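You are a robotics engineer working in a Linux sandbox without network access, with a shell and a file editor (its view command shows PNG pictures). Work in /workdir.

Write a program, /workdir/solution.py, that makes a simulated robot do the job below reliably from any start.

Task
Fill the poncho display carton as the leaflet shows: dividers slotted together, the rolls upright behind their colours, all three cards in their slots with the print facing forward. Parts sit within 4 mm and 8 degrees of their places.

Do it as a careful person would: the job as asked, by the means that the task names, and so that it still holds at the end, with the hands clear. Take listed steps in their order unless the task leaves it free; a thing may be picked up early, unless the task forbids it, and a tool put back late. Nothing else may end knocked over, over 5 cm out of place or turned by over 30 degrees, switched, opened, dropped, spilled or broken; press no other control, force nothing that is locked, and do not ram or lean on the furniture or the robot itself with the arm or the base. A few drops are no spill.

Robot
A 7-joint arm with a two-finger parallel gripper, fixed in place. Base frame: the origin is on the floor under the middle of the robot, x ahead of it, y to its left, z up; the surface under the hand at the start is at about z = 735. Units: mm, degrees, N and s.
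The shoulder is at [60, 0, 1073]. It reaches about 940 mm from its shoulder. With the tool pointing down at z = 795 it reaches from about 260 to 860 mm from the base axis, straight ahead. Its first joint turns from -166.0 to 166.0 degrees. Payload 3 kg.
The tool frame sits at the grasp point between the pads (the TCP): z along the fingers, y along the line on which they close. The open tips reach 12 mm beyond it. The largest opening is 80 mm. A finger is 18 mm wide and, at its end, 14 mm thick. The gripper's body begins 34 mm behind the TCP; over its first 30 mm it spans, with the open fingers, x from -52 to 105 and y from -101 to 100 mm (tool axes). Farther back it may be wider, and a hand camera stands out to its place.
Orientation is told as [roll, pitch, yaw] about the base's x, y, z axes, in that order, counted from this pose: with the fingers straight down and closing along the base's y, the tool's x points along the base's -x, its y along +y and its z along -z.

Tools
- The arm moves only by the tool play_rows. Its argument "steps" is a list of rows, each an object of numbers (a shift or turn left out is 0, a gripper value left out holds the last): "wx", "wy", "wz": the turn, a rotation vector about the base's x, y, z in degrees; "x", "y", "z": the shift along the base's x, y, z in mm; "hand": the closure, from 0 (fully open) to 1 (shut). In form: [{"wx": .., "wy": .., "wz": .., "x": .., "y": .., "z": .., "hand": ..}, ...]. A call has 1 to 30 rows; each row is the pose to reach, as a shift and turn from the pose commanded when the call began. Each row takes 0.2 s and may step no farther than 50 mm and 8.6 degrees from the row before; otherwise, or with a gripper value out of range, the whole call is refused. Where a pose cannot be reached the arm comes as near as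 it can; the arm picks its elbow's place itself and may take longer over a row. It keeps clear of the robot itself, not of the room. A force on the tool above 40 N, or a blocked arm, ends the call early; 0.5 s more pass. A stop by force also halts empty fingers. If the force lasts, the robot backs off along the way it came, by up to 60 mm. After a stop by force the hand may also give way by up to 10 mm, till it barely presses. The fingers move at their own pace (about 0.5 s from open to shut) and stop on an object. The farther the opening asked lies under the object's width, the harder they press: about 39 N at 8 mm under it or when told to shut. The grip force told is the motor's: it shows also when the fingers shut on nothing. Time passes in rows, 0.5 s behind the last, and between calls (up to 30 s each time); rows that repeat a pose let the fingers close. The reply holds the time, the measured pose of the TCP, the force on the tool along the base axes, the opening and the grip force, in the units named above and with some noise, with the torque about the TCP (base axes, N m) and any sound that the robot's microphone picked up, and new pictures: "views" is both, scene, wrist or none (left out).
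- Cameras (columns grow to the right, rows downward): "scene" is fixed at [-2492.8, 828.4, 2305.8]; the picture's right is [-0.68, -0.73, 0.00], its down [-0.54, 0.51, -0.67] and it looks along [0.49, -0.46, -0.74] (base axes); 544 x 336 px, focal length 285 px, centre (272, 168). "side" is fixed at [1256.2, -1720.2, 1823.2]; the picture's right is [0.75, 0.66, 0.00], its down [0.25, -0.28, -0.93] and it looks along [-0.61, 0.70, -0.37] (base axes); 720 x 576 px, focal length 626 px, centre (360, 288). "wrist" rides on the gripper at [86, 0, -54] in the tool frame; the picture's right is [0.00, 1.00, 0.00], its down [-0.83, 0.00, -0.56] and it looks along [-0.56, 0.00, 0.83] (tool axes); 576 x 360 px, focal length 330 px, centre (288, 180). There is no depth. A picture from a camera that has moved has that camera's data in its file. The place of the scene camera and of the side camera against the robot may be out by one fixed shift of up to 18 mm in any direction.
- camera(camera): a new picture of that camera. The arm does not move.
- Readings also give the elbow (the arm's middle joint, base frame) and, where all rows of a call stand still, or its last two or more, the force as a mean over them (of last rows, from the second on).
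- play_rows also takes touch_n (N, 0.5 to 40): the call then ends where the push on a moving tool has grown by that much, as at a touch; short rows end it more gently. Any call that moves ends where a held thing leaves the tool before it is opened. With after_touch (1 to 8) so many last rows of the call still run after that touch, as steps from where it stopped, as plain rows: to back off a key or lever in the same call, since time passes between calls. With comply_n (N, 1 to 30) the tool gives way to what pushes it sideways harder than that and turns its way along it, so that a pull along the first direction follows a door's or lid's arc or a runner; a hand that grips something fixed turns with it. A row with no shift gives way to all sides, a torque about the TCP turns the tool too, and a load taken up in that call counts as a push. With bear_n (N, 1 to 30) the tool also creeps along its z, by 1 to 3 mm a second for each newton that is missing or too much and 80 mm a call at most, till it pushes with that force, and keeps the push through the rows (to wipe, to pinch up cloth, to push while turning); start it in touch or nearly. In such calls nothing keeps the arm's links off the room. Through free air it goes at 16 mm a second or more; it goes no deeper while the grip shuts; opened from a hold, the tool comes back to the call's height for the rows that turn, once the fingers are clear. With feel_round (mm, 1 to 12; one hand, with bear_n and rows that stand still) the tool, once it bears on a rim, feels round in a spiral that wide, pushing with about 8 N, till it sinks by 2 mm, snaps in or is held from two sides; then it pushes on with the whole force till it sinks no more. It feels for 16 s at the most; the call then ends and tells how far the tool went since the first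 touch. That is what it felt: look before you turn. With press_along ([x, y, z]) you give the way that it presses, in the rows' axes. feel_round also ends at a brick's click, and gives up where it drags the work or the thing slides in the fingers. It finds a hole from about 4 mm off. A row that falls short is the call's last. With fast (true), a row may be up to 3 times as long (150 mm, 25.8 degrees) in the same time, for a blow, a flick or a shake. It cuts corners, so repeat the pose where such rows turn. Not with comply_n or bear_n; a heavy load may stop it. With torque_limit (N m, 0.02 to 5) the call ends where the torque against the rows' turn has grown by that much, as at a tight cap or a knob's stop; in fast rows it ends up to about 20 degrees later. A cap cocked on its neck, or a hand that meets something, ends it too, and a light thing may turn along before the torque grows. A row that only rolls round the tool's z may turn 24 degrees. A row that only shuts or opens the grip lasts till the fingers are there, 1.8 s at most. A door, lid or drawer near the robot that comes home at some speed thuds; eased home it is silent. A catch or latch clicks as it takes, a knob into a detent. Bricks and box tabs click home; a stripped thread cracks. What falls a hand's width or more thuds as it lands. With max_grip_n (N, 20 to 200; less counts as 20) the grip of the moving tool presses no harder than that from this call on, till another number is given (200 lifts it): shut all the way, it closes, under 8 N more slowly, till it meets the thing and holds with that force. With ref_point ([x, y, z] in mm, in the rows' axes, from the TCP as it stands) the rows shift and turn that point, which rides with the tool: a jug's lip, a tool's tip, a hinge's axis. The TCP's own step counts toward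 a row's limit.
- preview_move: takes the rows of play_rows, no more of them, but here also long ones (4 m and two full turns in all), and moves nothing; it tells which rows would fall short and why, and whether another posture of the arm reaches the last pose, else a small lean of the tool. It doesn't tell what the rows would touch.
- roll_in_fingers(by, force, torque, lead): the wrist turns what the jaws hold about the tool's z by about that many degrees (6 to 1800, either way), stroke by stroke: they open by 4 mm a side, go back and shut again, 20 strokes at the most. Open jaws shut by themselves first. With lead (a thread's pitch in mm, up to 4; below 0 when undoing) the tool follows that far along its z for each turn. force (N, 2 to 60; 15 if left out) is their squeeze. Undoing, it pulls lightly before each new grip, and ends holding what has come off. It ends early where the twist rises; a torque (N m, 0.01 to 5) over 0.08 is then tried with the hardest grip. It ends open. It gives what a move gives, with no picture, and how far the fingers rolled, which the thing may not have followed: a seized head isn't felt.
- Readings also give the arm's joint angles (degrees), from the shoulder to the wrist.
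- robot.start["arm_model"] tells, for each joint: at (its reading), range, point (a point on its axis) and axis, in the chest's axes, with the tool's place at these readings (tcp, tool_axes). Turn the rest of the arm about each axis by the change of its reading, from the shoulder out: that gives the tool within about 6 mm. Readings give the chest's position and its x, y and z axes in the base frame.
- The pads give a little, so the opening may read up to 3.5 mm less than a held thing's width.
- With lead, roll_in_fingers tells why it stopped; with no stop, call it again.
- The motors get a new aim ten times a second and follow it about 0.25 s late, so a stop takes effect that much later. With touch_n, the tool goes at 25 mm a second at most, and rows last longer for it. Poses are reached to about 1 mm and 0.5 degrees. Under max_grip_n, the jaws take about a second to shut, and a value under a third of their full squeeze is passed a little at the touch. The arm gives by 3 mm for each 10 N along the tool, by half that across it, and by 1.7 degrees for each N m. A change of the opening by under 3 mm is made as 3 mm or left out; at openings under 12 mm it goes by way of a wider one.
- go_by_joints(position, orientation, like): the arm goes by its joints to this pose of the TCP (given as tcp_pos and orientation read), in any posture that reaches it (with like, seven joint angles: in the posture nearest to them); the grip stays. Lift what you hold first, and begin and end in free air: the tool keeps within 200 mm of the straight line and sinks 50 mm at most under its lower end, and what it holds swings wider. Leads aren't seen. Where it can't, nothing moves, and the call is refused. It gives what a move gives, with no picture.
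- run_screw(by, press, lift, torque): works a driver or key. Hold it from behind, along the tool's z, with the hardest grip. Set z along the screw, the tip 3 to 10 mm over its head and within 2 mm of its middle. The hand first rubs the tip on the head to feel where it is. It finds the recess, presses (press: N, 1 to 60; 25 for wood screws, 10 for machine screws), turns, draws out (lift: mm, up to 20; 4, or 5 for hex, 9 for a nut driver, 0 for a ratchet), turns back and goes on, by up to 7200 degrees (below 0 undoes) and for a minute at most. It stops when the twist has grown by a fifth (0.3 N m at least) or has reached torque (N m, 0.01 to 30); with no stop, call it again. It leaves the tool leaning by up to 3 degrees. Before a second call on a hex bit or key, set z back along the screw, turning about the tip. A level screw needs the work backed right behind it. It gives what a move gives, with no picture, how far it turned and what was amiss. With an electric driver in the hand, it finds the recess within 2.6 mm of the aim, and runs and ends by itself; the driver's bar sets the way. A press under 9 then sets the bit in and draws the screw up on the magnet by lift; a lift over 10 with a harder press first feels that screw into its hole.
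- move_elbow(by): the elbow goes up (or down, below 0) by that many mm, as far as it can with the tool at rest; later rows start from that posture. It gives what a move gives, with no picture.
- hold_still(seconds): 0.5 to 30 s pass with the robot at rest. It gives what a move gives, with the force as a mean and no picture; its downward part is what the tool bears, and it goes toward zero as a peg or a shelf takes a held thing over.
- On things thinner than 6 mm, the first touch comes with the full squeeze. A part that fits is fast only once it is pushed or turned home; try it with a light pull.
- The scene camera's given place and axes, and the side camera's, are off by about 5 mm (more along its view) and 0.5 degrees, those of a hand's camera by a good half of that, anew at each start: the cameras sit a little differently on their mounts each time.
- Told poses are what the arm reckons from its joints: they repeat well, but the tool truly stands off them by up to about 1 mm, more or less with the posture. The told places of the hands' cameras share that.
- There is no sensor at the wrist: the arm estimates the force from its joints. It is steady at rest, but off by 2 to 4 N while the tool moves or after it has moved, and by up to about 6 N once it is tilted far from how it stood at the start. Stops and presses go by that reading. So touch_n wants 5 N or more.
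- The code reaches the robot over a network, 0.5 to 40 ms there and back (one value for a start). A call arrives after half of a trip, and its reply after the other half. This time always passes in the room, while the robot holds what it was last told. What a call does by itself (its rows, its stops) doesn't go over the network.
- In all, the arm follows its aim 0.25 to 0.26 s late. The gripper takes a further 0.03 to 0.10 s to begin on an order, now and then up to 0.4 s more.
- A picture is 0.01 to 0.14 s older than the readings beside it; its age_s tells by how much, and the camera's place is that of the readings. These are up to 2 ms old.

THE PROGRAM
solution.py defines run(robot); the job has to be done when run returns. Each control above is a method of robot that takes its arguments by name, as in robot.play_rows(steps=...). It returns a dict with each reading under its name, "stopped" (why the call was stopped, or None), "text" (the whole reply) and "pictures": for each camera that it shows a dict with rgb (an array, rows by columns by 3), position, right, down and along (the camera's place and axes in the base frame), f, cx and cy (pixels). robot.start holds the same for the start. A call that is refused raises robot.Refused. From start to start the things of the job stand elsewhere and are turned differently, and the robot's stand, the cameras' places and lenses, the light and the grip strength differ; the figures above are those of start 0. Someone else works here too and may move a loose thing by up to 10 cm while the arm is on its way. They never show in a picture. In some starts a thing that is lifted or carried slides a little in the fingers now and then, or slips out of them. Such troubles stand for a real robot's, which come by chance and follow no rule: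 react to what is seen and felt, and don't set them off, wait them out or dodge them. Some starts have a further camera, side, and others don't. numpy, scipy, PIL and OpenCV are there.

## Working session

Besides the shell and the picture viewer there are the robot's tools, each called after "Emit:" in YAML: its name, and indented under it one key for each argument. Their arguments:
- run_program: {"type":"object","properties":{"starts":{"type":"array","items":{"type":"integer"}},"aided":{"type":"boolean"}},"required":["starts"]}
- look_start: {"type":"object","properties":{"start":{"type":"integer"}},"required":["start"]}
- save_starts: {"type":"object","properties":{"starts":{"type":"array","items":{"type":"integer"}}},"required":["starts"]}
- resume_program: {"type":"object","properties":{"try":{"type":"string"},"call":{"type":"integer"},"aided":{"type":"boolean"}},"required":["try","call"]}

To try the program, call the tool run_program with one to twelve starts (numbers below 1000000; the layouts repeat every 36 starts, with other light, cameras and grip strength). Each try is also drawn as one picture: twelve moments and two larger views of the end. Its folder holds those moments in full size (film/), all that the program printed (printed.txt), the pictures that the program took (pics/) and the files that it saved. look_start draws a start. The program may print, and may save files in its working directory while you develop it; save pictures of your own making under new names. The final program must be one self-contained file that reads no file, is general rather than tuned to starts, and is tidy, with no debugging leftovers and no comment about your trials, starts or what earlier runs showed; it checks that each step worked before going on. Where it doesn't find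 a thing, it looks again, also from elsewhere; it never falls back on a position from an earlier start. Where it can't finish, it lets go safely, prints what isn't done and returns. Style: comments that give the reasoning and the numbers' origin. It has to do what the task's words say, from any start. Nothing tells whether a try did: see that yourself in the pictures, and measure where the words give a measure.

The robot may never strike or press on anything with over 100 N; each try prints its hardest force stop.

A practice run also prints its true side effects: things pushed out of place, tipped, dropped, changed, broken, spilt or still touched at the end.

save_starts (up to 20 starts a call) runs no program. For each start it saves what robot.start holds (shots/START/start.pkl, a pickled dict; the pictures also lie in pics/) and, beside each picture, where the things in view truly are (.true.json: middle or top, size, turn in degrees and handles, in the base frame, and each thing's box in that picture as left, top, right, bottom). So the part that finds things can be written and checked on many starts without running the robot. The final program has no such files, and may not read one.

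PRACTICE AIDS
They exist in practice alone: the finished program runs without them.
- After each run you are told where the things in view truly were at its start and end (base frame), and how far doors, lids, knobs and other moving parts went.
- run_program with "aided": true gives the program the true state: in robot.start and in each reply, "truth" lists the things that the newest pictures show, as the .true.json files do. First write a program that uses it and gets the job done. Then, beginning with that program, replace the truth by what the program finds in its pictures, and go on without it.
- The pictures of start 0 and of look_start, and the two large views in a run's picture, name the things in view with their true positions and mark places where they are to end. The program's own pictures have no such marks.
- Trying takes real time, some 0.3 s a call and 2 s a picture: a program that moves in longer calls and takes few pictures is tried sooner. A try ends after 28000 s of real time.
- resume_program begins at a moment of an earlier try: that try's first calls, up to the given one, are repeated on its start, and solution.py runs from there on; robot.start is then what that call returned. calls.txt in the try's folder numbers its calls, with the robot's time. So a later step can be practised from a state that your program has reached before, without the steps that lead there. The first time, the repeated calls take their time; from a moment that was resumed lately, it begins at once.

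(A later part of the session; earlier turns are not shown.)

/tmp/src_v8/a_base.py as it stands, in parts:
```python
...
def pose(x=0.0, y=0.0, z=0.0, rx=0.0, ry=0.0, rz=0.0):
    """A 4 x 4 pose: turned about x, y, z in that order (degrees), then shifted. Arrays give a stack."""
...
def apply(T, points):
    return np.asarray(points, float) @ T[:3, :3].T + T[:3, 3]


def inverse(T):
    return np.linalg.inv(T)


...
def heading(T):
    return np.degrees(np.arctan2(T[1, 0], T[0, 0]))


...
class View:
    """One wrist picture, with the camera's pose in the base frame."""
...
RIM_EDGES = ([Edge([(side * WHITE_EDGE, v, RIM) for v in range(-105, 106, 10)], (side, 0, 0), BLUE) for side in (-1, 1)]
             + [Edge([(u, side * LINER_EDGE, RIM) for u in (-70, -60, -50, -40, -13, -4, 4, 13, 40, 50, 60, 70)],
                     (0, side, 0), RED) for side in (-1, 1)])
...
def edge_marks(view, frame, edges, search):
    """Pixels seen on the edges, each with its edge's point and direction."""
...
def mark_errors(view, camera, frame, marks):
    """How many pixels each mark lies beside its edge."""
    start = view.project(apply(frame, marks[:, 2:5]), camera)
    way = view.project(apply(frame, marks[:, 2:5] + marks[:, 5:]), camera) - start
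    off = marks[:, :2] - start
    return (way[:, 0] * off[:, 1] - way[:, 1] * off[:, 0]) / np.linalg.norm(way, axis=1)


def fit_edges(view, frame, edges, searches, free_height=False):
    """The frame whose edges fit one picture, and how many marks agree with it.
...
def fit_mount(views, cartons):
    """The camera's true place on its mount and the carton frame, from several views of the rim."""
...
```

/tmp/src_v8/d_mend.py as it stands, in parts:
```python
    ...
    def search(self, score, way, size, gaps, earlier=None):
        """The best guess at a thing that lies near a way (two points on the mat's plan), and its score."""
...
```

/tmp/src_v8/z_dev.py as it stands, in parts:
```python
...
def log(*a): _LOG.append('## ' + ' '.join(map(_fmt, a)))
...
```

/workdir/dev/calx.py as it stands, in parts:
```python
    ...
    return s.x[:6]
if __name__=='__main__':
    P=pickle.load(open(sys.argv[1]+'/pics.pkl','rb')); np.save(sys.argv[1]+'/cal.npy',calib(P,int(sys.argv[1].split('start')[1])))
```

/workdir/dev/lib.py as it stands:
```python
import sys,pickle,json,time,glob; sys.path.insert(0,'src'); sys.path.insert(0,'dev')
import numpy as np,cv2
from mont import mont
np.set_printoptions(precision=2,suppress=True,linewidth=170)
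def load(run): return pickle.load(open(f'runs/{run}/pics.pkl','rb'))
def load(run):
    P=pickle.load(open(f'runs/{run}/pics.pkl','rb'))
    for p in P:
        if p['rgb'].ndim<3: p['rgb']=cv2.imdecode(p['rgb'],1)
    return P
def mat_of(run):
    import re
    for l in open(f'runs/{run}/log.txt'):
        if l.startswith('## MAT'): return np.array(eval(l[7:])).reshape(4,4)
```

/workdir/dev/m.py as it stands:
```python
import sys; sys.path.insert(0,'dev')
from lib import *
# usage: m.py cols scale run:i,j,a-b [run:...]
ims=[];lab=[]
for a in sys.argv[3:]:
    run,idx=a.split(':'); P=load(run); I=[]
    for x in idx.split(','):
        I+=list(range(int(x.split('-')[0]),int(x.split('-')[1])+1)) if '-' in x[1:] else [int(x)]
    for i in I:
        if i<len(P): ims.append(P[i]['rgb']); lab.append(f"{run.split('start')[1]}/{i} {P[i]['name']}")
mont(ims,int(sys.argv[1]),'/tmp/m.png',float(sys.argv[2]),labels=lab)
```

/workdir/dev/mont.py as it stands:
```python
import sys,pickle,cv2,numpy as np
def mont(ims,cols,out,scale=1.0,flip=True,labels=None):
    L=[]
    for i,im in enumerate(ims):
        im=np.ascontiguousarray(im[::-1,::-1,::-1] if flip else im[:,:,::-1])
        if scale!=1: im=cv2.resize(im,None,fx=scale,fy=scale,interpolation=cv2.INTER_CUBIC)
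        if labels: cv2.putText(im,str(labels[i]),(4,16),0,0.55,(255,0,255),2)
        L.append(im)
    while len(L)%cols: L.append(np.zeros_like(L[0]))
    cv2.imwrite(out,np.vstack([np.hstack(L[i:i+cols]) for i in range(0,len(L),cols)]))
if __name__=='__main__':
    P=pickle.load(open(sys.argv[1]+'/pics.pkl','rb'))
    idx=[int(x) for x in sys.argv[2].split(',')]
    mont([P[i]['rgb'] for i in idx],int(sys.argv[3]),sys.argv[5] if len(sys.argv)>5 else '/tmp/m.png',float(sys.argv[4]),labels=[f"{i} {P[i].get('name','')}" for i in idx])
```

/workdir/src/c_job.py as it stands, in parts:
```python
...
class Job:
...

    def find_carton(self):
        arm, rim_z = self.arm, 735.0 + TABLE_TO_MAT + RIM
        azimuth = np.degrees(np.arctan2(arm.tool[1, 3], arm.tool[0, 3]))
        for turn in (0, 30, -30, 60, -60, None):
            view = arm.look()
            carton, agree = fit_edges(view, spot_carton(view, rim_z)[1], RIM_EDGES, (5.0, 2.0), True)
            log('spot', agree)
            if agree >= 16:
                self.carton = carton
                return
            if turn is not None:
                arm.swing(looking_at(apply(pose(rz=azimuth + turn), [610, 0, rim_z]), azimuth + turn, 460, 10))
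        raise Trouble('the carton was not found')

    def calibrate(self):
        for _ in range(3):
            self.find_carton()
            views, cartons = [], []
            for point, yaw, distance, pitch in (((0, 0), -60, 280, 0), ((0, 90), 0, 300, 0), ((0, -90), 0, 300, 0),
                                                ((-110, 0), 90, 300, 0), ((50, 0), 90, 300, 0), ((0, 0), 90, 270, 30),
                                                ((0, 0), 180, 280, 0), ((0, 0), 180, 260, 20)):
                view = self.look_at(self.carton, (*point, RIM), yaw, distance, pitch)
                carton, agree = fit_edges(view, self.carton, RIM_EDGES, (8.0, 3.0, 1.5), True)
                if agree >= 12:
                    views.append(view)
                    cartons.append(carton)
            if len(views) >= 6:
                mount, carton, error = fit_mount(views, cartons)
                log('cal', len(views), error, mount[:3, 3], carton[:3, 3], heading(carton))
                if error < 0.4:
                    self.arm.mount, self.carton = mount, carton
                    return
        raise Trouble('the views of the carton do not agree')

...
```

```bash
cd /workdir; grep "^## " runs/024*/log.txt | cut -c1-420 | sed -n '2,8p'; grep "^## T" runs/024*/log.txt | sed 's/||.*//' | cut -c5-140; grep "^## MODEL" runs/024*/log.txt | cut -c1-1800
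```

```text
## PVKEYS ['stopped', 'text', 'would fall short', 'truth', 'pictures']
## T 380 1000 0 90 False [124. -64.  62.] REF it found no way there; nothing moved || would fall short: row 1 (row 1: the arm would meet the robot's body; short by 48.0 mm and 34.0 degrees; no clear posture reaches the last pose from here; it does with the tool turned by [-19.0, 23.0, 0.0] degrees about the base axes)
## PVKEYS ['stopped', 'text', 'would fall short', 'truth', 'pictures']
## T 380 1000 0 -90 False [ 124.  -64. -118.] REF it found no way there; nothing moved || would fall short: row 1 (row 1: joint 4 at its end (1 is at the shoulder); short by 45.0 mm and 26.0 degrees; no clear posture reaches the last pose from here; it does with the tool turned by [-19.0, 23.0, 0.0] degrees about the base axes)
## T 380 1000 0 0 False [ 124.  -64. -208.] REF it found no way there; nothing moved || would fall short: row 1 (row 1: the arm would meet the robot's body; short by 62.0 mm and 31.0 degrees; no clear posture reaches the last pose from here; it does with the tool turned by [-19.0, 23.0, 0.0] degrees about the base axes)
## T 380 1000 30 90 False [118. -49. -70.] [  52.  -43.  -13.  174. -154.   14.   58.] off 0 || every row is in reach
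## T 380 1000 30 -90 False [118. -49. 110.] REF it found no way there; nothing moved || would fall short: row 1 (row 1: joint 4 at its end (1 is at the shoulder); short by 60.0 mm and 28.0 degrees; another posture of the arm reaches the last pose)
 380 1000 0 90 False [124. -64.  62.] REF it found no way there; nothing moved 
 380 1000 0 -90 False [ 124.  -64. -118.] REF it found no way there; nothing moved 
 380 1000 0 0 False [ 124.  -64. -208.] REF it found no way there; nothing moved 
 380 1000 30 90 False [118. -49. -70.] [  52.  -43.  -13.  174. -154.   14.   58.] off 0 
 380 1000 30 -90 False [118. -49. 110.] REF it found no way there; nothing moved 
 380 1000 30 0 False [118. -49.  20.] REF it found no way there; nothing moved 
 380 1150 0 90 False [124. -63. -63.] REF it found no way there; nothing moved 
 380 1150 0 -90 False [124. -63. 117.] REF it found no way there; nothing moved 
 380 1150 0 0 False [124. -63.  27.] REF it found no way there; nothing moved 
 380 1150 30 90 False [154.   9. -81.] [  12.  -56.    9.  163. -117.  -27.   24.] off 0 
 380 1150 30 -90 False [154.   9.  99.] [ 68. -49.   7. 163. 116. -28.  -5.] off 1 
 380 1150 30 0 False [154.   9.   9.] [ 65. -49.  10. 162. 118. -26. -98.] off 0 
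 450 1000 0 90 False [194. -70.  62.] [-80.  90.  70. 173. 159.  53.   2.] off 1 
 450 1000 0 -90 False [ 194.  -70. -118.] REF it found no way there; nothing moved 
 450 1000 0 0 False [ 194.  -70. -208.] REF it found no way there; nothing moved 
 450 1000 30 90 False [185. -50. -74.] [  95.  -50.  -64.  168. -142.   35.   18.] off 0 
 450 1000 30 -90 False [185. -50. 106.] REF it found no way there; nothing moved 
 450 1000 30 0 False [185. -50.  16.] REF it found no way there; nothing moved 
 450 1150 0 90 False [194. -69. -63.] [  85.  -64.  -47.  170. -157.   41.   29.] off 1 
 450 1150 0 -90 False [194. -69. 117.] REF it found no way there; nothing moved 
 450 1150 0 0 False [194. -69.  27.] REF it found no way there; nothing moved 
 450 1150 30 90 False [209.  -7. -82.] [  40.  -44.   20.  170.   49.   -7. -119.] off 1 
 450 1150 30 -90 False [209.  -7.  98.] [ 41. -44.  22. 169.  59.  -8.  53.] off 0 
 450 1150 30 0 False [209.  -7.   8.] [ 40. -44.  21. 170.  52.  -8. -31.] off 1 
 520 1000 0 90 False [264. -69.  62.] [-67.  95.  75. 162. 164.  56.   0.] off 1 
 520 1000 0 -90 False [ 264.  -69. -118.] REF it found no way there; nothing moved 
 520 1000 0 0 False [ 264.  -69. -208.] REF it found no way there; nothing moved 
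 520 1000 30 90 False [253. -47. -77.] [ 116.  -63.  -82.  158. -141.   47.    3.] off 0 
 520 1000 30 -90 False [253. -47. 103.] REF it found no way there; nothing moved 
 520 1000 30 0 False [253. -47.  13.] REF it found no way there; nothing moved 
 520 1150 0 90 False [264. -68. -63.] [  92.  -47.  -49.  158. -163.   43.   43.] off 1 
 520 1150 0 -90 False [264. -68. 117.] [  85.  -41.  -41.  158. -164.   41. -129.] off 0 
 520 1150 0 0 False [264. -68.  27.] [ 108.  -70.  -67.  161. -162.   51.  105.] off 0 
 520 1150 30 90 True [271. -14. -83.] [ 27. -29.  13. 162. -19. -15. -67.] off 1 
 520 1150 30 -90 True [271. -14.  97.] [ 44. -27.  12. 161.  38. -16.  65.] off 0 
 520 1150 30 0 True [271. -14.   7.] [ 38. -28.  13. 162.  23. -14. -12.] off 1 
 600 1000 0 90 False [344. -65.  62.] REF it found no way there; nothing moved 
 600 1000 0 -90 False [ 344.  -65. -118.] REF it found no way there; nothing moved 
 600 1000 0 0 False [ 344.  -65. -208.] REF it found no way there; nothing moved 
 600 1000 30 90 False [332. -42. -80.] [ 130.  -42.  -90.  141. -142.   33.   20.] off 0 
 600 1000 30 -90 False [332. -42. 100.] REF it found no way there; nothing moved 
 600 1000 30 0 False [332. -42.  10.] REF it found no way there; nothing moved 
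 600 1150 0 90 False [344. -64. -63.] REF it found no way there; nothing moved 
 600 1150 0 -90 False [344. -64. 117.] REF it found no way there; nothing moved 
 600 1150 0 0 False [344. -64.  27.] [ 118.  -52.  -71.  146. -164.   47.  119.] off 1 
 600 1150 30 90 True [346. -16. -84.] [ 10. -16.  29. 149. -17. -17. -68.] off 0 
 600 1150 30 -90 True [346. -16.  96.] [ 34. -13.  15. 149.  21. -16.  77.] off 1 
 600 1150 30 0 True [346. -16.   6.] [ 15. -15.  26. 150. -10. -16.  15.] off 0 
## MODEL {'at': [76.57, -23.14, 1.63, 151.98, 0.83, 51.18, 77.55], 'range': [[-164.0, 164.0], [-99.0, 99.0], [-164.0, 164.0], [6.0, 174.0], [-164.0, 164.0], [-33.0, 179.0], [-209.0, 119.0]], 'point': [[60.0, 0.0, 0.0], [60.0, 0.0, 0.0], [31.2, -120.8, 290.6], [46.5, -46.5, 323.0], [120.9, 296.4, 146.4], [120.9, 296.4, 146.4], [139.9, 382.3, 39.4]], 'axis': [[0.0, 0.0, 1.0], [-0.9726, 0.2323, 0.0], [-0.0913, -0.3822, 0.9196], [-0.9783, 0.2067, -0.0112], [0.1679, 0.7606, -0.6272], [-0.9765, 0.2156, 0.0], [-0.0001, -0.0004, -1.0]], 'slides': [False, False, False, False, False, False, False], 'tcp': [139.9, 382.2, -60.6], 'tool_axes': [[-1.0, 0.0, 0.0001], [-0.0001, 1.0, -0.0004], [-0.0001, -0.0004, -1.0]]}
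```

```bash
cd /workdir; python3 dev/rec.py 023_start128 | cut -c1-3000; cat > /tmp/t.py <<'E'
import sys,glob,pickle,re; sys.path.insert(0,'dev')
from lib import *
exec(open('src/a_base.py').read())
for d in sorted(glob.glob('runs/02[23]_*')):
    L=open(d+'/log.txt').read()
    m=re.search(r'## MAT (\[.*\])',L)
    if not m: continue
    M=np.array(eval(m.group(1))).reshape(4,4)
    P=pickle.load(open(d+'/pics.pkl','rb'))
    for p in P:
        if p['name']=='find_mat' or 'find_mat' in p['who']:
            t=[o for o in p['truth'] if 'divider' in o['name']] if isinstance(p['truth'],list) else None
            if t is None: print(p['truth']); break
            c=np.array([o.get('middle') for o in t]); q=apply(inverse(M),c); q=q[np.argsort(q[:,0])]
            print(d[-12:],(q[:,0]-(-155+43.1*np.arange(len(q)))).round(1),(q[:,1]-275).mean().round(1),q[:,2].mean().round(1)); break
E
python3 /tmp/t.py
```

```text
023_start128 1103 
  DROP bl@38 F24(-40,50,45|0,-.9,-.4|0,.4,-.9)0.58 F29(-39,50,45|0,.9,.4|0,.4,-.9)0.68 R@73(w30 o80 g-98,8 z0,-.6,-.8) L2 S0:12 S-1:-0 F38(-155,279,109|0,0,1|1,0,0)0.63 R@112(w0 o16 g-98,35 z0,-.9,-.5) REFUSED L-3 S0:12 S-1:11 S1:11 S-2:4 F47(-155,279,27|0,1,0|-1,0,0)0.70 =bl-1 =fl-0 
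  DROP ls@212 F68(-98,270,13|0,-1,0|0,0,1)0.82 F73(-98,270,12|0,1,0|0,0,-1)0.87 P@246(-55,0) F79(-136,260,12|-.4,.9,0|0,0,-1)0.69 R@267(w45 o50 g69,58 z.7,.3,-.7) SCOOP MISSED F87(-133,261,12|.3,-.9,0|-.1,0,1)0.71 P@298(-43,-43) F93(-143,240,12|-.8,.7,0|0,0,-1)0.67 P@319(-28,-48) F99(-145,223,12|-1,.1,0|0,0,1)0.63 R@340(w0 o16 g79,48 z1,-.1,0) L-1 S0:0 F108(7,408,23|-1,0,0|0,.9,.4)0.53 F113(-70,277,75|0,0,1|-1,0,0)0.64 R@382(w0 o16 g-23,44 z0,1,-.3) REFUSED L1 S0:16 S-1:12 S1:12 S-2:2 F122(-69,272,29|0,-1,0|1,0,0)0.66 =ls37 MISSED L17 =ls21 MISSED L-1 =ls21 MISSED L2 =ls19 MISSED L-1 =ls19 MISSED L-2 =ls20 MISSED L-0 =ls20 MISSED L-0 =ls20 MISSED L1 =ls19 MISSED L-0 T@567[the left short divider does not go into its slot] L-8 S0:15 S-1:4 F158(-69,280,28|0,1,0|1,0,0)0.67 F163(-69,280,27|0,1,0|1,0,0)0.71 =ls51 MISSED L-1 =ls37 MISSED L17 =ls19 MISSED L-1 =ls20 MISSED <674 ['go', 'swing'] the held thing left the tool; the commanded pose i> T@674[it slipped out of the fingers] F184(-170,-33,1|0,1,0|0,0,-1)0.72 F189(-170,-33,0|0,1,0|0,0,-1)0.75 P@701(43,43) short(-25,-25,0) F195(-168,-30,0|0,1,0|0,0,1)0.70 P@722(43,43) short(-27,-27,1) F201(-170,-26,0|0,-1,0|0,0,-1)0.69 P@743(51,30) short(-35,-20,-0) F207(-173,-25,0|0,1,0|0,0,-1)0.72 P@764(51,30) short(-33,-20,-0) F213(-175,-23,1|.1,1,0|0,0,1)0.70 P@785(55,15) short(-21,-6,0) F219(-153,-27,0|.3,.9,0|0,0,-1)0.73 P@806(-32,0) <811 ['restand', 'push'] stopped in row 7: the force on the tool passed its> F225(-175,-21,1|-.4,-.9,0|0,0,-1)0.71 P@827(0,58) F231(-153,19,1|.6,.8,0|0,0,-1)0.69 P@848(-39,39) F237(-178,18,1|-1,-.1,0|0,0,-1)0.77 R@869(w15 o80 g-69,44 z.6,-.8,-.2) REFUSED L-4 S0:12 S-1:11 S1:11 S-2:11 S2:11 S-2:0 F246(-70,279,27|0,1,0|1,0,0)0.69 =ls44 MISSED L-3 =ls-0 =ms36 MISSED L17 =ms20 MISSED L-2 =ms21 MISSED L2 =ms19 MISSED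 L-2 =ms20 MISSED L-0 =ms20 MISSED L1 =ms19 MISSED L-3 =ms21 MISSED L1 =ms46 MISSED L-4 T@1103[the middle short divider does not go into its slot] !!<run_path>.Trouble: the middle short divider does not go into its slotTraceback (most recent call last):
  File "/tmp/t.py", line 14, in <module>
    c=np.array([o.get('middle') for o in t]); q=apply(inverse(M),c); q=q[np.argsort(q[:,0])]
                                                ~~~~~^^^^^^^^^^^^^^
  File "<string>", line 47, in apply
ValueError: matmul: Input operand 1 has a mismatch in its core dimension 0, with gufunc signature (n?,k),(k,m?)->(n?,m?) (size 3 is different from 5)
```

```bash
cd /workdir; python3 - <<'E'
import pickle
P=pickle.load(open('runs/023_start128/pics.pkl','rb'))
print(P[10]['truth'][:3])
for i in (50,55,60,62,122,126,130):
    print(i,P[i]['who'][-40:],[ (o['name'][:5],o.get('middle') or o.get('middle_mm'),o.get('turn') ) for o in P[i]['truth'] if 'divider' in o['name']])
E
grep -n "^## \(track\|seated\|sheet\|grip\|rack\)" runs/023_start128/log.txt | head -40 | cut -c1-150
```

```text
[{'name': 'long divider', 'centre': [60.0, 590.0, 774.0], 'size': [221.0, 3.0, 56.0], 'yaw': -45.0, 'tilt': 0, 'foot_top_z': [746.0, 802.0]}, {'name': 'long divider', 'centre': [91.0, 621.0, 774.0], 'size': [221.0, 3.0, 56.0], 'yaw': -45.0, 'tilt': 0, 'foot_top_z': [746.0, 802.0]}, {'name': 'short divider', 'centre': [121.0, 651.0, 774.0], 'size': [154.0, 3.0, 56.0], 'yaw': -45.0, 'tilt': 0, 'foot_top_z': [746.0, 802.0]}]
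50 t/insert_sheet/check_carton/look_at/look [('long ', None, None), ('long ', None, None), ('short', None, None), ('short', None, None), ('short', None, None)]
55 t/insert_sheet/check_carton/look_at/look [('long ', None, None), ('long ', None, None), ('short', None, None), ('short', None, None), ('short', None, None)]
60 fit_sheets/see_sheet/look_at/look [('long ', None, None), ('long ', None, None), ('short', None, None), ('short', None, None), ('short', None, None)]
62 sheets/restand/check_carton/look_at/look [('long ', None, None), ('long ', None, None), ('short', None, None), ('short', None, None), ('short', None, None)]
122 stand/find_fallen_sheet/views_round/look [('long ', None, None), ('long ', None, None), ('short', None, None), ('short', None, None), ('short', None, None)]
126 s/fit_sheet/insert_sheet/enter_slot/look [('long ', None, None), ('long ', None, None), ('short', None, None), ('short', None, None), ('short', None, None)]
130 s/fit_sheet/insert_sheet/enter_slot/look [('long ', None, None), ('long ', None, None), ('short', None, None), ('short', None, None), ('short', None, None)]
28:## rack [1.1  0.12 0.  ] 19
38:## sheet back_long_divider [-0.83  0.36  0.  ] 0.49
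39:## grip back long divider 0 90 0.00 0 20
59:## sheet back_long_divider [ 0.91 10.4   0.  ] 0.15
62:## sheet back_long_divider [ 6.7  10.96  0.  ] 0.06
67:## track 20 [ 0.32 -0.1 ] 0.06
70:## rack [0.11 0.51 0.  ] 19
197:## sheet back_long_divider [-1.33  3.87  0.  ] 0.49
198:## grip back long divider 0 90 0.00 0 20
211:## track 18 [-0.06 -0.09] -0.15
218:## seated back_long_divider 0.00 -6 True -0.90 [ 0.22 -1.02 -0.9 ]
227:## sheet front_long_divider [-0.67 -0.69  0.  ] 0.53
228:## grip front long divider 0 90 0.00 0 20
240:## track 18 [ 0.71 -0.39] -0.18
247:## seated front_long_divider 0.00 -6 True -0.40 [ 0.61 -0.03 -0.4 ]
256:## sheet left_short_divider [-0.9  -0.36  0.  ] 0.58
257:## grip left short divider 0 90 0.00 0 20
276:## sheet left_short_divider [ 6.02 18.65  0.  ] 0.12
279:## sheet left_short_divider [6.62 5.25 0.  ] 0.07
284:## track 24 [ 1.26 -0.85] -0.13
287:## rack [ 0.09 -0.53  0.  ] 19
539:## sheet left_short_divider [-1.04 -2.41  0.  ] 0.59
540:## grip left short divider 0 90 0.00 0 20
553:## track 24 [-0.05 -0.07] 0.04
560:## seated left_short_divider 0.00 -6 True 37.30 [-0.97 -0.83 37.3 ]
572:## track 24 [ 0.36 -0.3 ] -0.04
579:## seated left_short_divider 0.00 -6 True 20.80 [-0.69 -0.45 20.8 ]
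591:## track 24 [0.27 0.11] -0.05
598:## seated left_short_divider -0.60 -6 True 20.90 [-1.5  -0.29 20.9 ]
610:## track 24 [1.31 0.62] -0.22
617:## seated left_short_divider 0.60 -6 True 18.80 [-0.68 -0.07 18.8 ]
629:## track 24 [-0.03 -0.51] 0.03
636:## seated left_short_divider 0.00 -6 True 18.70 [-0.45 -0.45 18.7 ]
648:## track 24 [ 0.34 -0.08] -0.07
655:## seated left_short_divider -1.20 -6 True 20.10 [-1.52  0.44 20.1 ]
667:## track 24 [0.41 0.82] -0.24
674:## seated left_short_divider 1.20 -6 True 20.30 [ 0.8  -0.44 20.3 ]
686:## track 24 [ 0.49 -0.6 ] -0.06
693:## seated left_short_divider -1.80 -6 True 20.10 [-2.54 -0.28 20.1 ]
705:## track 24 [0.09 0.11] 0.17
```

```bash
cd /workdir; sed -i "s/o.get('middle')/o['centre']/" /tmp/t.py; python3 /tmp/t.py;  python3 - <<'E'
import sys,glob,pickle,re; sys.path.insert(0,'dev')
from lib import *
exec(open('src/a_base.py').read())
P=pickle.load(open('runs/023_start128/pics.pkl','rb'))
for i in (50,55,60,122,126,127,130):
    B=inverse(P[i]['bench'])
    print(i,P[i]['who'][-30:],[ (o['name'][:2],apply(B,o['centre']).round(0).tolist(),o['yaw'],o['tilt']) for o in P[i]['truth'] if 'divider' in o['name']][:3])
E
python3 dev/m.py 2 1 023_start128:52,57,127,130
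```

```text
023_start128 [-2.6 -1.8 -2.5 -2.5 -2.4] 1.6 28.3
023_start129 [-0.4 -0.4 -0.4 -1.  -1. ] -0.9 27.0
023_start130 [-0.1 -0.1 -0.  -0.  -0.7] -0.4 27.1
023_start131 [-1.5 -0.8 -1.4 -0.7 -1.4] -0.3 26.7
023_start132 [ 0.1  0.1  0.1  0.2 -0.5] -0.0 26.9
023_start133 [-1.7 -1.7 -2.4 -1.6 -2.3] 0.9 27.3
023_start134 [-0.9 -0.2 -0.9 -0.1 -0.8] 0.8 27.5
023_start135 [-0.8 -0.8 -0.7 -0.7 -0.7] 0.0 27.1
023_start136 [-0.7  0.1 -0.6  0.1 -0.5] -0.7 27.4
023_start137 [0.5 0.5 0.6 0.6 0.6] -0.5 26.9
50 heet/check_carton/look_at/look [('lo', [0.0, -80.0, 250.0], 135.0, 0), ('lo', [-113.0, 277.0, 28.0], -45.0, 0), ('sh', [-70.0, 277.0, 28.0], -45.0, 0)]
55 heet/check_carton/look_at/look [('lo', [27.0, 2.0, 32.0], 135.0, 0), ('lo', [-0.0, -81.0, 250.0], -45.0, 0), ('sh', [-70.0, 277.0, 28.0], -45.0, 0)]
60 _sheets/see_sheet/look_at/look [('lo', [28.0, 1.0, 32.0], 134.0, 0), ('lo', [-26.0, 1.0, 32.0], -46.0, 0), ('sh', [-100.0, 272.0, 13.0], -45.0, 90)]
122 _fallen_sheet/views_round/look [('lo', [26.0, 2.0, 32.0], 134.0, 0), ('lo', [-27.0, 1.0, 32.0], -46.0, 0), ('sh', [-74.0, 275.0, 28.0], 135.0, 0)]
126 t/insert_sheet/enter_slot/look [('lo', [26.0, 2.0, 32.0], 134.0, 0), ('lo', [-27.0, 1.0, 32.0], -46.0, 0), ('sh', [-2.0, 54.0, 133.0], 45.0, 5)]
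127 t/insert_sheet/enter_slot/look [('lo', [26.0, 2.0, 32.0], 134.0, 0), ('lo', [-26.0, 2.0, 32.0], -46.0, 0), ('sh', [2.0, 54.0, 70.0], 45.0, 17)]
130 t/insert_sheet/enter_slot/look [('lo', [27.0, 2.0, 32.0], 134.0, 0), ('lo', [-26.0, 2.0, 32.0], -46.0, 0), ('sh', [2.0, 54.0, 71.0], 44.0, 16)]
```

View /tmp/m.png

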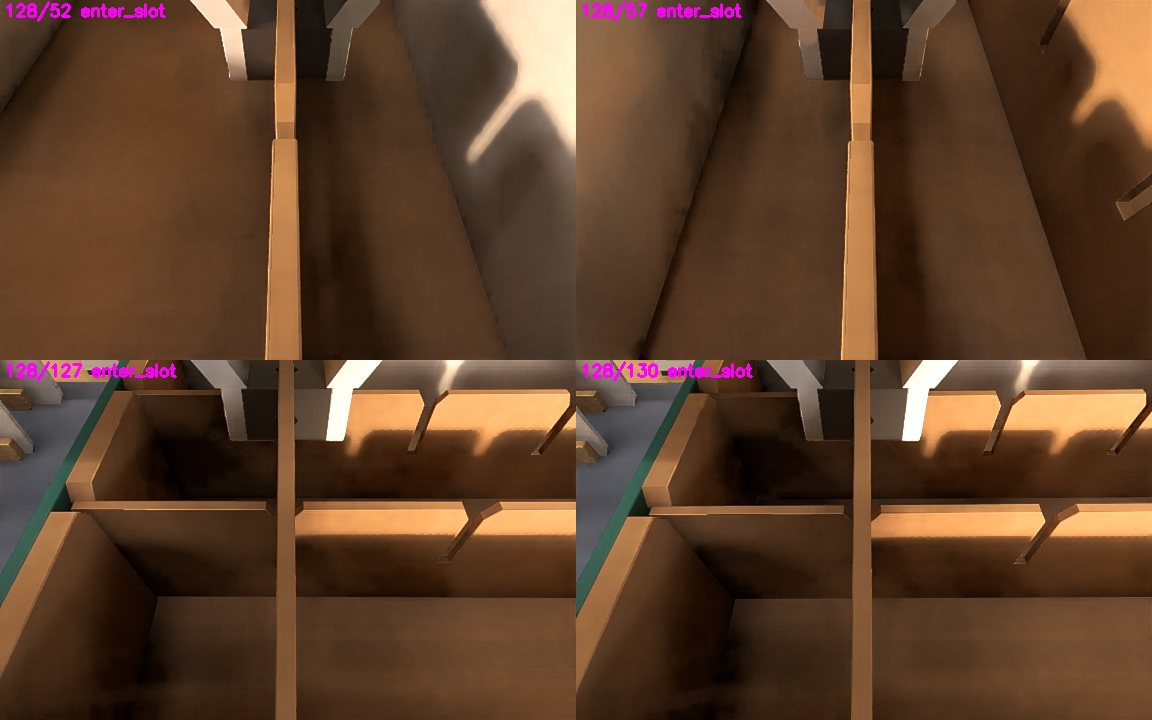

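```bash
cd /workdir; python3 dev/m.py 3 0.8 023_start128:0-8; cat dev/lib.py | head -40
```

```text
import sys,pickle,json,time,glob; sys.path.insert(0,'src'); sys.path.insert(0,'dev')
import numpy as np,cv2
from mont import mont
np.set_printoptions(precision=2,suppress=True,linewidth=170)
def load(run): return pickle.load(open(f'runs/{run}/pics.pkl','rb'))
def load(run):
    P=pickle.load(open(f'runs/{run}/pics.pkl','rb'))
    for p in P:
        if p['rgb'].ndim<3: p['rgb']=cv2.imdecode(p['rgb'],1)
    return P
def mat_of(run):
    import re
    for l in open(f'runs/{run}/log.txt'):
        if l.startswith('## MAT'): return np.array(eval(l[7:])).reshape(4,4)
```

View /tmp/m.png

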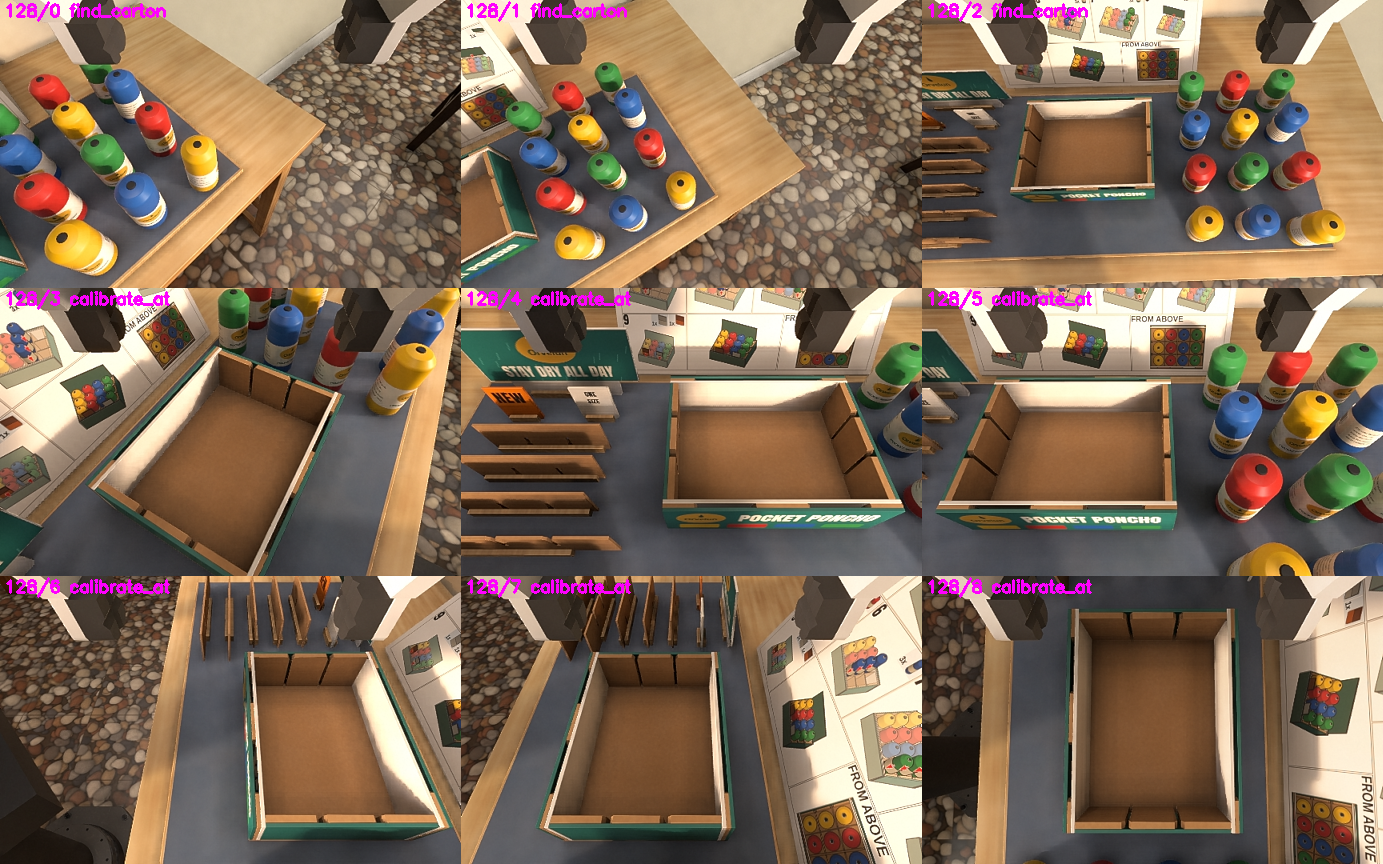

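```bash
cd /workdir; cat > dev/cal.py <<'E'
import sys,glob,pickle,re,os; sys.path.insert(0,'dev')
from lib import *
exec(open('src/a_base.py').read())
def log(*a): pass
def calset(run):
    c=f'/tmp/cal_{run}.pkl'
    if os.path.exists(c): return pickle.load(open(c,'rb'))
    P=pickle.load(open(f'runs/{run}/pics.pkl','rb'))
    Q=[p for p in P[:40] if 'calibrate' in p['who'] and 'find_carton' not in p['who']][-8:]
    for p in Q:
        if p['rgb'].ndim<3: p['rgb']=cv2.imdecode(p['rgb'],1)
    pickle.dump(Q,open(c,'wb')); return Q
def true_carton(c):
    g=50/np.sqrt(2); x,y=(399.3+g*np.round((c[i,3]-399.3)/g) for i in (0,1))
    return pose(x,y,746,rz=45)
if __name__=='__main__':
  for run in sys.argv[1:]:
    Q=calset(run); views=[];cs=[]
    for p in Q:
        v=View(p,p['tool'],np.eye(4)); c,a=fit_edges(v,p['bench'],RIM_EDGES,(8.,3.,1.5),True)
        if a>=12: views.append(v); cs.append(c)
    m,c,e=fit_mount(views,cs)
    d=inverse(true_carton(c))@c
    marks=[edge_marks(v,cc,RIM_EDGES,1.5) for v,cc in zip(views,cs)]
    print(run,len(views),f'f={views[0].focal:.0f}',round(e,2),m[:3,3],Rotation.from_matrix(m[:3,:3]).as_rotvec(degrees=True),'carton',d[:3,3],round(heading(d),2))
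    for v,k in zip(views,marks):
        r=mark_errors(v,v.told@m,c,k); out=[]
        for sel in (k[:,2]<-81,k[:,2]>81,k[:,3]<-111,k[:,3]>111):
            out.append(f'{sel.sum():2d}:{np.median(r[sel]):+.2f}({r[sel].std():.2f})' if sel.any() else ' '*14)
        print('    ',*out)
E
python3 dev/cal.py 023_start128 023_start133 023_start132 2>&1 | cut -c1-150
```

```text
023_start128 8 f=330 0.31 [-0.21  0.53  4.75] [ 0.31 -0.01  0.19] carton [ 0.94 -1.92 -0.33] -0.11
     21:+0.03(0.13) 22:+0.86(0.17) 12:+0.91(0.12) 10:-0.55(0.17)
     22:-0.12(0.19) 22:+0.24(0.11) 12:+1.33(0.10) 12:-0.08(0.16)
     22:-0.09(0.24) 22:+0.33(0.33) 12:+0.33(0.15) 12:+0.29(0.20)
     22:-0.41(0.11) 22:-0.18(0.21) 12:-0.26(0.07) 12:+0.24(0.04)
     22:-0.00(0.22) 22:-0.42(0.14) 12:+0.03(0.11) 12:+0.79(0.02)
     22:+0.88(0.18) 22:+1.18(0.21) 12:+0.27(0.06) 12:-0.40(0.39)
     22:+0.14(0.41) 22:+0.16(0.33) 12:-0.16(0.19) 12:+0.08(0.11)
     22:+0.08(0.15) 22:-0.19(0.11) 12:-1.11(0.14) 12:-1.15(0.25)
023_start133 8 f=330 0.27 [-0.53  0.3  -0.96] [ 0.01  0.3  -0.06] carton [ 0.67 -1.17  0.68] -0.1
     21:-0.35(0.26) 22:+0.68(0.20) 12:+0.32(0.15) 11:-0.36(0.18)
     22:-0.21(0.30) 22:+0.70(0.34) 12:+0.09(0.09) 12:-0.46(0.14)
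     22:-0.12(0.26) 22:+0.60(0.37) 12:+0.33(0.14) 12:-0.29(0.15)
     22:-0.28(0.22) 22:-0.01(0.19) 12:-0.14(0.23) 12:+0.21(0.09)
     22:+0.50(0.26) 22:+0.64(0.24) 12:-0.08(0.21) 12:+0.34(0.03)
     22:-0.17(0.31) 22:+0.07(0.23) 12:-0.06(0.11) 12:+0.16(0.18)
     22:+0.11(0.37) 22:-0.20(0.31) 12:-0.08(0.17) 12:+0.30(0.13)
     22:+0.19(0.33) 22:-0.01(0.23) 12:-0.14(0.13) 12:+0.05(0.17)
023_start132 6 f=330 0.19 [ 3.62  0.12 -0.71] [ 0.12  0.15 -0.13] carton [-0.09  0.63  1.1 ] 0.07
     22:-0.10(0.22) 22:+0.43(0.20) 12:+0.33(0.08) 12:-0.09(0.17)
     22:-0.26(0.22) 22:+0.01(0.20) 12:-0.27(0.29) 12:+0.21(0.04)
     22:+0.27(0.25) 22:+0.61(0.23) 12:-0.11(0.18) 12:+0.12(0.12)
     22:-0.18(0.29) 22:-0.15(0.22) 12:+0.13(0.09) 12:+0.13(0.21)
     22:+0.08(0.34) 22:+0.18(0.25) 12:-0.29(0.07) 12:-0.12(0.06)
     22:-0.29(0.31) 22:-0.02(0.19) 12:+0.04(0.07) 12:+0.06(0.09)
```

```bash
cd /workdir; cat > /tmp/t.py <<'E'
import sys,glob,pickle,re; sys.path.insert(0,'dev')
from lib import *
exec(open('src/a_base.py').read())
for d in sorted(glob.glob('runs/023_*'))+sorted(glob.glob('runs/014_*')):
    P=pickle.load(open(d+'/pics.pkl','rb')); out=[]
    cal=re.search(r'## cal \d (\S+)',open(d+'/log.txt').read()).group(1)
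    for p in P:
        if p['who'].endswith('check_carton/look_at/look') and 'insert_sheet' in p['who'] and p['truth']:
            t=[o for o in p['truth'] if 'divider' in o['name'] and np.linalg.norm(o['centre']-p['tool'][:3,3])<20]
            if t: q=apply(inverse(p['tool']),t[0]['centre']); out.append(f"{t[0]['name'][0]}({q[0]:.1f},{q[1]:.1f},{q[2]:.0f})")
    print(d[-12:],cal,*out[:7])
E
python3 /tmp/t.py
```

```text
023_start128 0.31 l(-2.5,0.1,7) l(-2.1,0.6,7) s(-0.3,1.4,8) s(-2.1,0.7,6) s(-2.3,0.4,6) s(-2.4,0.7,6) s(-1.7,0.8,6)
023_start129 0.18 l(0.6,-0.1,9) l(-0.1,-0.1,8) s(0.8,0.0,9) s(0.5,0.1,8) s(0.6,-0.1,8)
023_start130 0.15 l(1.0,-0.0,9) l(-0.2,-0.7,8)
023_start131 0.16 l(-0.5,-0.1,8) l(-0.5,-0.2,9)
023_start132 0.19 l(0.7,0.2,9) l(-0.0,-0.2,9) s(-0.3,-0.1,9)
023_start133 0.27 l(-0.7,-0.4,8) l(-1.4,0.5,9)
023_start134 0.23 l(0.2,0.3,8)
023_start135 0.15 l(0.2,0.5,9)
023_start136 0.17
023_start137 0.13
/014_start36 0.18 l(-0.2,-0.4,9) l(-0.3,-0.1,9) s(-1.0,0.6,10) s(0.3,1.3,9) s(-0.5,0.9,10)
/014_start39 0.14 l(0.7,-0.1,8) l(0.2,-0.1,9) s(0.5,0.0,9) s(0.2,0.3,9) s(0.5,-0.2,9)
/014_start43 0.22 l(0.9,0.5,9) l(0.1,0.1,8) s(-0.3,-0.0,9) s(-0.4,-0.6,9) s(-0.2,-0.1,8)
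/014_start45 0.18 l(-0.4,-0.0,9) l(0.5,0.2,10) s(-0.8,-0.0,10) s(-0.7,-0.0,9) s(-1.0,0.4,9)
/014_start47 0.14 l(0.7,-0.5,8) l(0.8,-0.2,8) s(-0.5,-0.4,8) s(-0.1,-0.0,8) s(-0.4,0.6,8)
/014_start49 0.16 l(0.7,0.6,10) l(-0.1,0.8,9) s(0.4,0.0,9) s(0.4,-0.3,8) s(-0.4,-0.3,9)
/014_start52 0.14 l(0.4,0.1,9) l(-0.4,0.5,8) s(-0.2,-0.1,9) s(0.1,0.2,9) s(0.2,0.1,8)
/014_start55 0.13 l(1.0,-0.6,9) l(0.6,0.6,9) s(-0.4,-0.7,9)
/014_start56 0.15 l(0.5,-0.2,9) l(0.5,-0.1,9) s(-0.2,0.1,9) s(0.3,0.4,9) s(0.4,-0.1,9)
/014_start58 0.18 l(0.7,-0.3,9) l(0.1,-0.4,8) s(0.5,-0.1,9) s(0.6,-0.1,9) s(0.1,0.3,9)
/014_start63 0.22 l(0.1,-0.0,8) l(-0.7,-0.2,9) s(-0.2,0.2,8) s(0.2,0.0,8)
/014_start66 0.20 l(0.6,0.1,8) l(0.7,0.4,8) s(-0.3,-0.3,9) s(-0.4,-0.3,9) s(-0.1,-0.2,9)
```

```bash
cd /workdir; python3 dev/rec.py 023_start131 023_start133 023_start135 023_start137| cut -c1-2200; grep -n "put_in_stand {'touch_n': 7" runs/023_start131/log.txt | tail -8 | cut -c1-170
```

```text
023_start131 288 =bl-0 =fl-0 
  DROP ls@86 F33(-57,216,12|0,-1,0|0,0,1)0.67 F38(-57,217,11|0,1,0|0,0,-1)0.71 P@121(-17,-30) F44(-57,194,11|.2,-1,-.1|0,-.1,1)0.68 P@142(-30,-52) F50(-79,149,8|.2,-1,-.1|0,.1,-1)0.64 P@163(-57,0) F56(-106,149,6|-.5,.9,.1|0,-.1,1)0.71 P@184(-55,-15) F62(-129,141,6|.7,-.8,-.1|.1,-.1,1)0.66 R@205(w30 o26 g-79,8 z.7,-.4,-.6) L-2 S0:0 F71(-63,272,76|.1,0,1|1,0,-.1)0.61 R@244(w0 o16 g38,44 z0,1,-.3) L-1 S0:18 S-1:12 S1:12 S-2:12 S2:12 S-2:13 S2:13 S0:14 S-1:14 S1:10 S-2:15 S2:15 S-2:14 S2:14 T@288[the left short divider does not go back into its stand] !!<run_path>.Stuck: the left short divider does not go back into its stand
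023_start133 650 
  DROP bl@34 F22(-38,54,45|.1,.9,.4|0,.4,-.9)0.65 F27(-37,54,45|-.1,-.9,-.4|0,.4,-.9)0.73 R@69(w30 o80 g-98,8 z-.1,-.6,-.8) L2 S0:12 S-1:12 S1:12 S-2:0 F36(-156,282,107|0,0,1|1,0,0)0.59 F41(-156,283,107|0,0,1|1,0,0)0.64 R@122(w0 o16 g87,44 z0,-.9,-.5) L-2 S0:12 S-1:3 F50(-155,276,28|0,1,0|1,0,0)0.69 =bl-1 =fl-0 
  DROP ls@218 F71(-98,272,12|0,-1,0|0,0,-1)0.82 F76(-99,272,12|0,-1,0|0,0,-1)0.87 P@252(-55,0) F82(-136,261,12|.4,-.9,0|0,0,1)0.69 P@273(-39,-39) F88(-146,243,13|.8,-.6,0|0,0,1)0.64 R@294(w45 o26 g79,48 z.5,-.5,-.7) SCOOP MISSED F96(-143,236,12|-.8,.6,0|0,0,-1)0.67 R@325(w15 o16 g-79,48 z.9,-.3,-.3) <347 ['put_in_stand', 'go'] stopped in row 2: the held thing left the tool; th> T@347[it slipped out of the fingers] F107(-73,186,65|0,-.9,.4|-1,0,0)0.60 R@364(w0 o16 g-65,8 z0,.9,-.4) L-2 S0:15 S-1:15 S1:15 S-2:15 S2:15 S-2:15 S2:15 S0:15 S-1:15 S1:15 S-2:15 S2:-0 F116(-133,390,70|0,-.4,.9|0,-.9,-.4)0.53 F121(-63,274,76|0,0,1|1,0,0)0.54 R@428(w15 o80 g-23,44 z.2,-.9,-.2) SCOOP MISSED F129(-120,275,11|1,0,0|0,0,-1)0.63 P@458(-29,-51) F135(-134,257,13|-.9,.5,0|0,0,-1)0.56 F140(-134,257,13|-.9,.5,0|0,0,-1)0.58 P@489(-28,-48) F146(-144,219,13|-1,0,0|0,0,-1)0.58 F151(-143,219,13|-1,0,0|0,0,-1)0.61 P@520(-0,-55) F157(-154,181,6|.9,-.5,0|.1,.2,-1)0.72 P@541(-22,22) F163(-156,180,1|-.9,.5,0|0,0,1)0.73 R@562(w30 o16 g79,8 z.8,-.4,-.5) <583 ['go', 'swing'] the held thing left the tool; the commanded pose i> T@583[it slipped out of the fingers] F174(25,22,37|0,-1,0|-.9,0,-.4)0.57 F179(24,18,33|0,1,0|.9,0,.4)0.53 F184(25,-10,37|0,1,0|-1,0,-.3)0.56 F189(25,11,37|0,1,0|-1,0,-.3)0.55 F194(-190,324,70|.5,-.8,.4|-.2,-.6,-.8)0.62 F199(25,-2,37|0,-1,0|-1,0,-.3)0.50 T@650[the left short divider was not found] !!<run_path>.Stuck: the left short divider was not found
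023_start135 144 =bl0 
  DROP fl@59 F27(-86,231,22|0,-1,0|.8,0,-.6)0.63 F32(-86,231,22|0,-1,0|.8,0,-.6)0.64 R@94(w30 o80 g-8,44 z-.1,0,-1) L5 S0:17 S-1:17 S1:17 S-2:17 S2:16 S-2:16 S2:15 S0:16 S-1:16 S1:16 S-2:16 S2:15 S-2:15 S2:12 T@144[the front long divider does not go back into its stand] !!<run_path>.Stuck: the front long divider does not go back into its stand
023_start137 330 
  DROP bl@36 F23(-24,27,40|0,.9,.3|0,.3,-.9)0.60 F28(-24,26,40|0,-.9,-.3|0,.3,-.9)0.67 R@71(w30 o80 g-112,8 z0,-.7,-.7) SCOOP MISSED F36(-26,18,38|0,-.9,-.3|0,-.3,.9)0.69 R@101(w30 o80 g112,21 z-.6,-.4,-.7) SCOOP MISSED F44(-29,3,37|0,-1,-.3|0,.3,-1)0.65 P@131(-55,0) F50(-79,5,36|.1,-.9,-.3|0,.3,-1)0.58 F55(-79,5,36|-.1,.9,.3|0,.3,-1)0.61 R@162(w15 o80 g98,8 z.8,-.5,-.4) ENTRY(-28,-5,13) <169 ['restand', 'pick_up'] stopped in row 1: the force on the tool passed its> T@169[the arm was stopped in row 1: the force on the tool passed ] F64(-70,-1,35|.1,-.9,-.3|0,.3,-1)0.55 F69(-71,-0,36|.1,-.9,-.3|0,.3,-1)0.57 F74(-71,0,36|-.1,.9,.3|0,.3,-1)0.57 F79(-71,0,36|-.1,.9,.3|0,.3,-1)0.57 F84(-71,0,36|-.1,.9,.3|0,.3,-1)0.56 F89(-205,303,85|.7,-.5,.5|-.4,-.9,-.2)0.59 R@236(w0 o16 g-98,8 z-.7,.5,-.5) SCOOP MISSED F97(-176,457,117|0,.8,-.6|0,-.6,-.8)0.49 F102(-153,431,100|-.1,.1,1|.1,1,-.1)0.48 F107(-144,430,105|-.2,.1,1|.1,1,-.1)0.47 F112(-69,-4,61|-.1,1,.1|0,0,-1)0.51 F117(-71,0,36|.1,-.9,-.3|0,.3,-1)0.52 F122(-71,1,36|.1,-.9,-.3|0,.3,-1)0.54 F127(-71,0,35|.1,-.9,-.3|0,.3,-1)0.57 F132(-71,1,35|.1,-.9,-.3|0,.3,-1)0.58 T@330[the back long divider was not found] !!<run_path>.Stuck: the back long divider was not found
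348:274 t=747.8 fit_sheets/restand/put_in_stand {'touch_n': 7} p=[-68.47 243.26  55.75] F=[-1.5, -0.3, 0.5] w=3.1 g=44.8 q3=14.4 STOP: stopped in row 6: touch
351:276 t=750.6 fit_sheets/restand/put_in_stand {'touch_n': 7} p=[-71.02 243.52  56.35] F=[0.0, -0.4, 0.6] w=3.1 g=45.5 q3=15.8 STOP: stopped in row 7: touch
354:278 t=753.3 fit_sheets/restand/put_in_stand {'touch_n': 7} p=[-71.66 244.16  56.45] F=[1.3, -0.8, 0.2] w=3.1 g=44.5 q3=16.2 STOP: stopped in row 6: touch
357:280 t=756.3 fit_sheets/restand/put_in_stand {'touch_n': 7} p=[-69.96 243.18  52.15] F=[0.3, -1.2, -0.9] w=3.1 g=44.5 q3=19.0 STOP: stopped in row 8: touch
360:282 t=759.1 fit_sheets/restand/put_in_stand {'touch_n': 7} p=[-72.44 244.51  57.35] F=[-0.3, -1.4, 1.4] w=3.1 g=45.1 q3=19.2 STOP: stopped in row 6: touch
363:284 t=761.8 fit_sheets/restand/put_in_stand {'touch_n': 7} p=[-69.05 245.66  57.25] F=[-0.5, 0.1, 2.3] w=3.1 g=45.7 q3=19.2 STOP: stopped in row 6: touch
366:286 t=764.5 fit_sheets/restand/put_in_stand {'touch_n': 7} p=[-72.81 246.41  57.05] F=[-0.7, 1.2, -0.4] w=3.1 g=44.4 q3=19.1 STOP: stopped in row 6: touch
369:288 t=767.2 fit_sheets/restand/put_in_stand {'touch_n': 7} p=[-67.79 246.65  57.05] F=[0.3, -1.4, -0.1] w=3.1 g=44.9 q3=19.1 STOP: stopped in row 6: touch
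```

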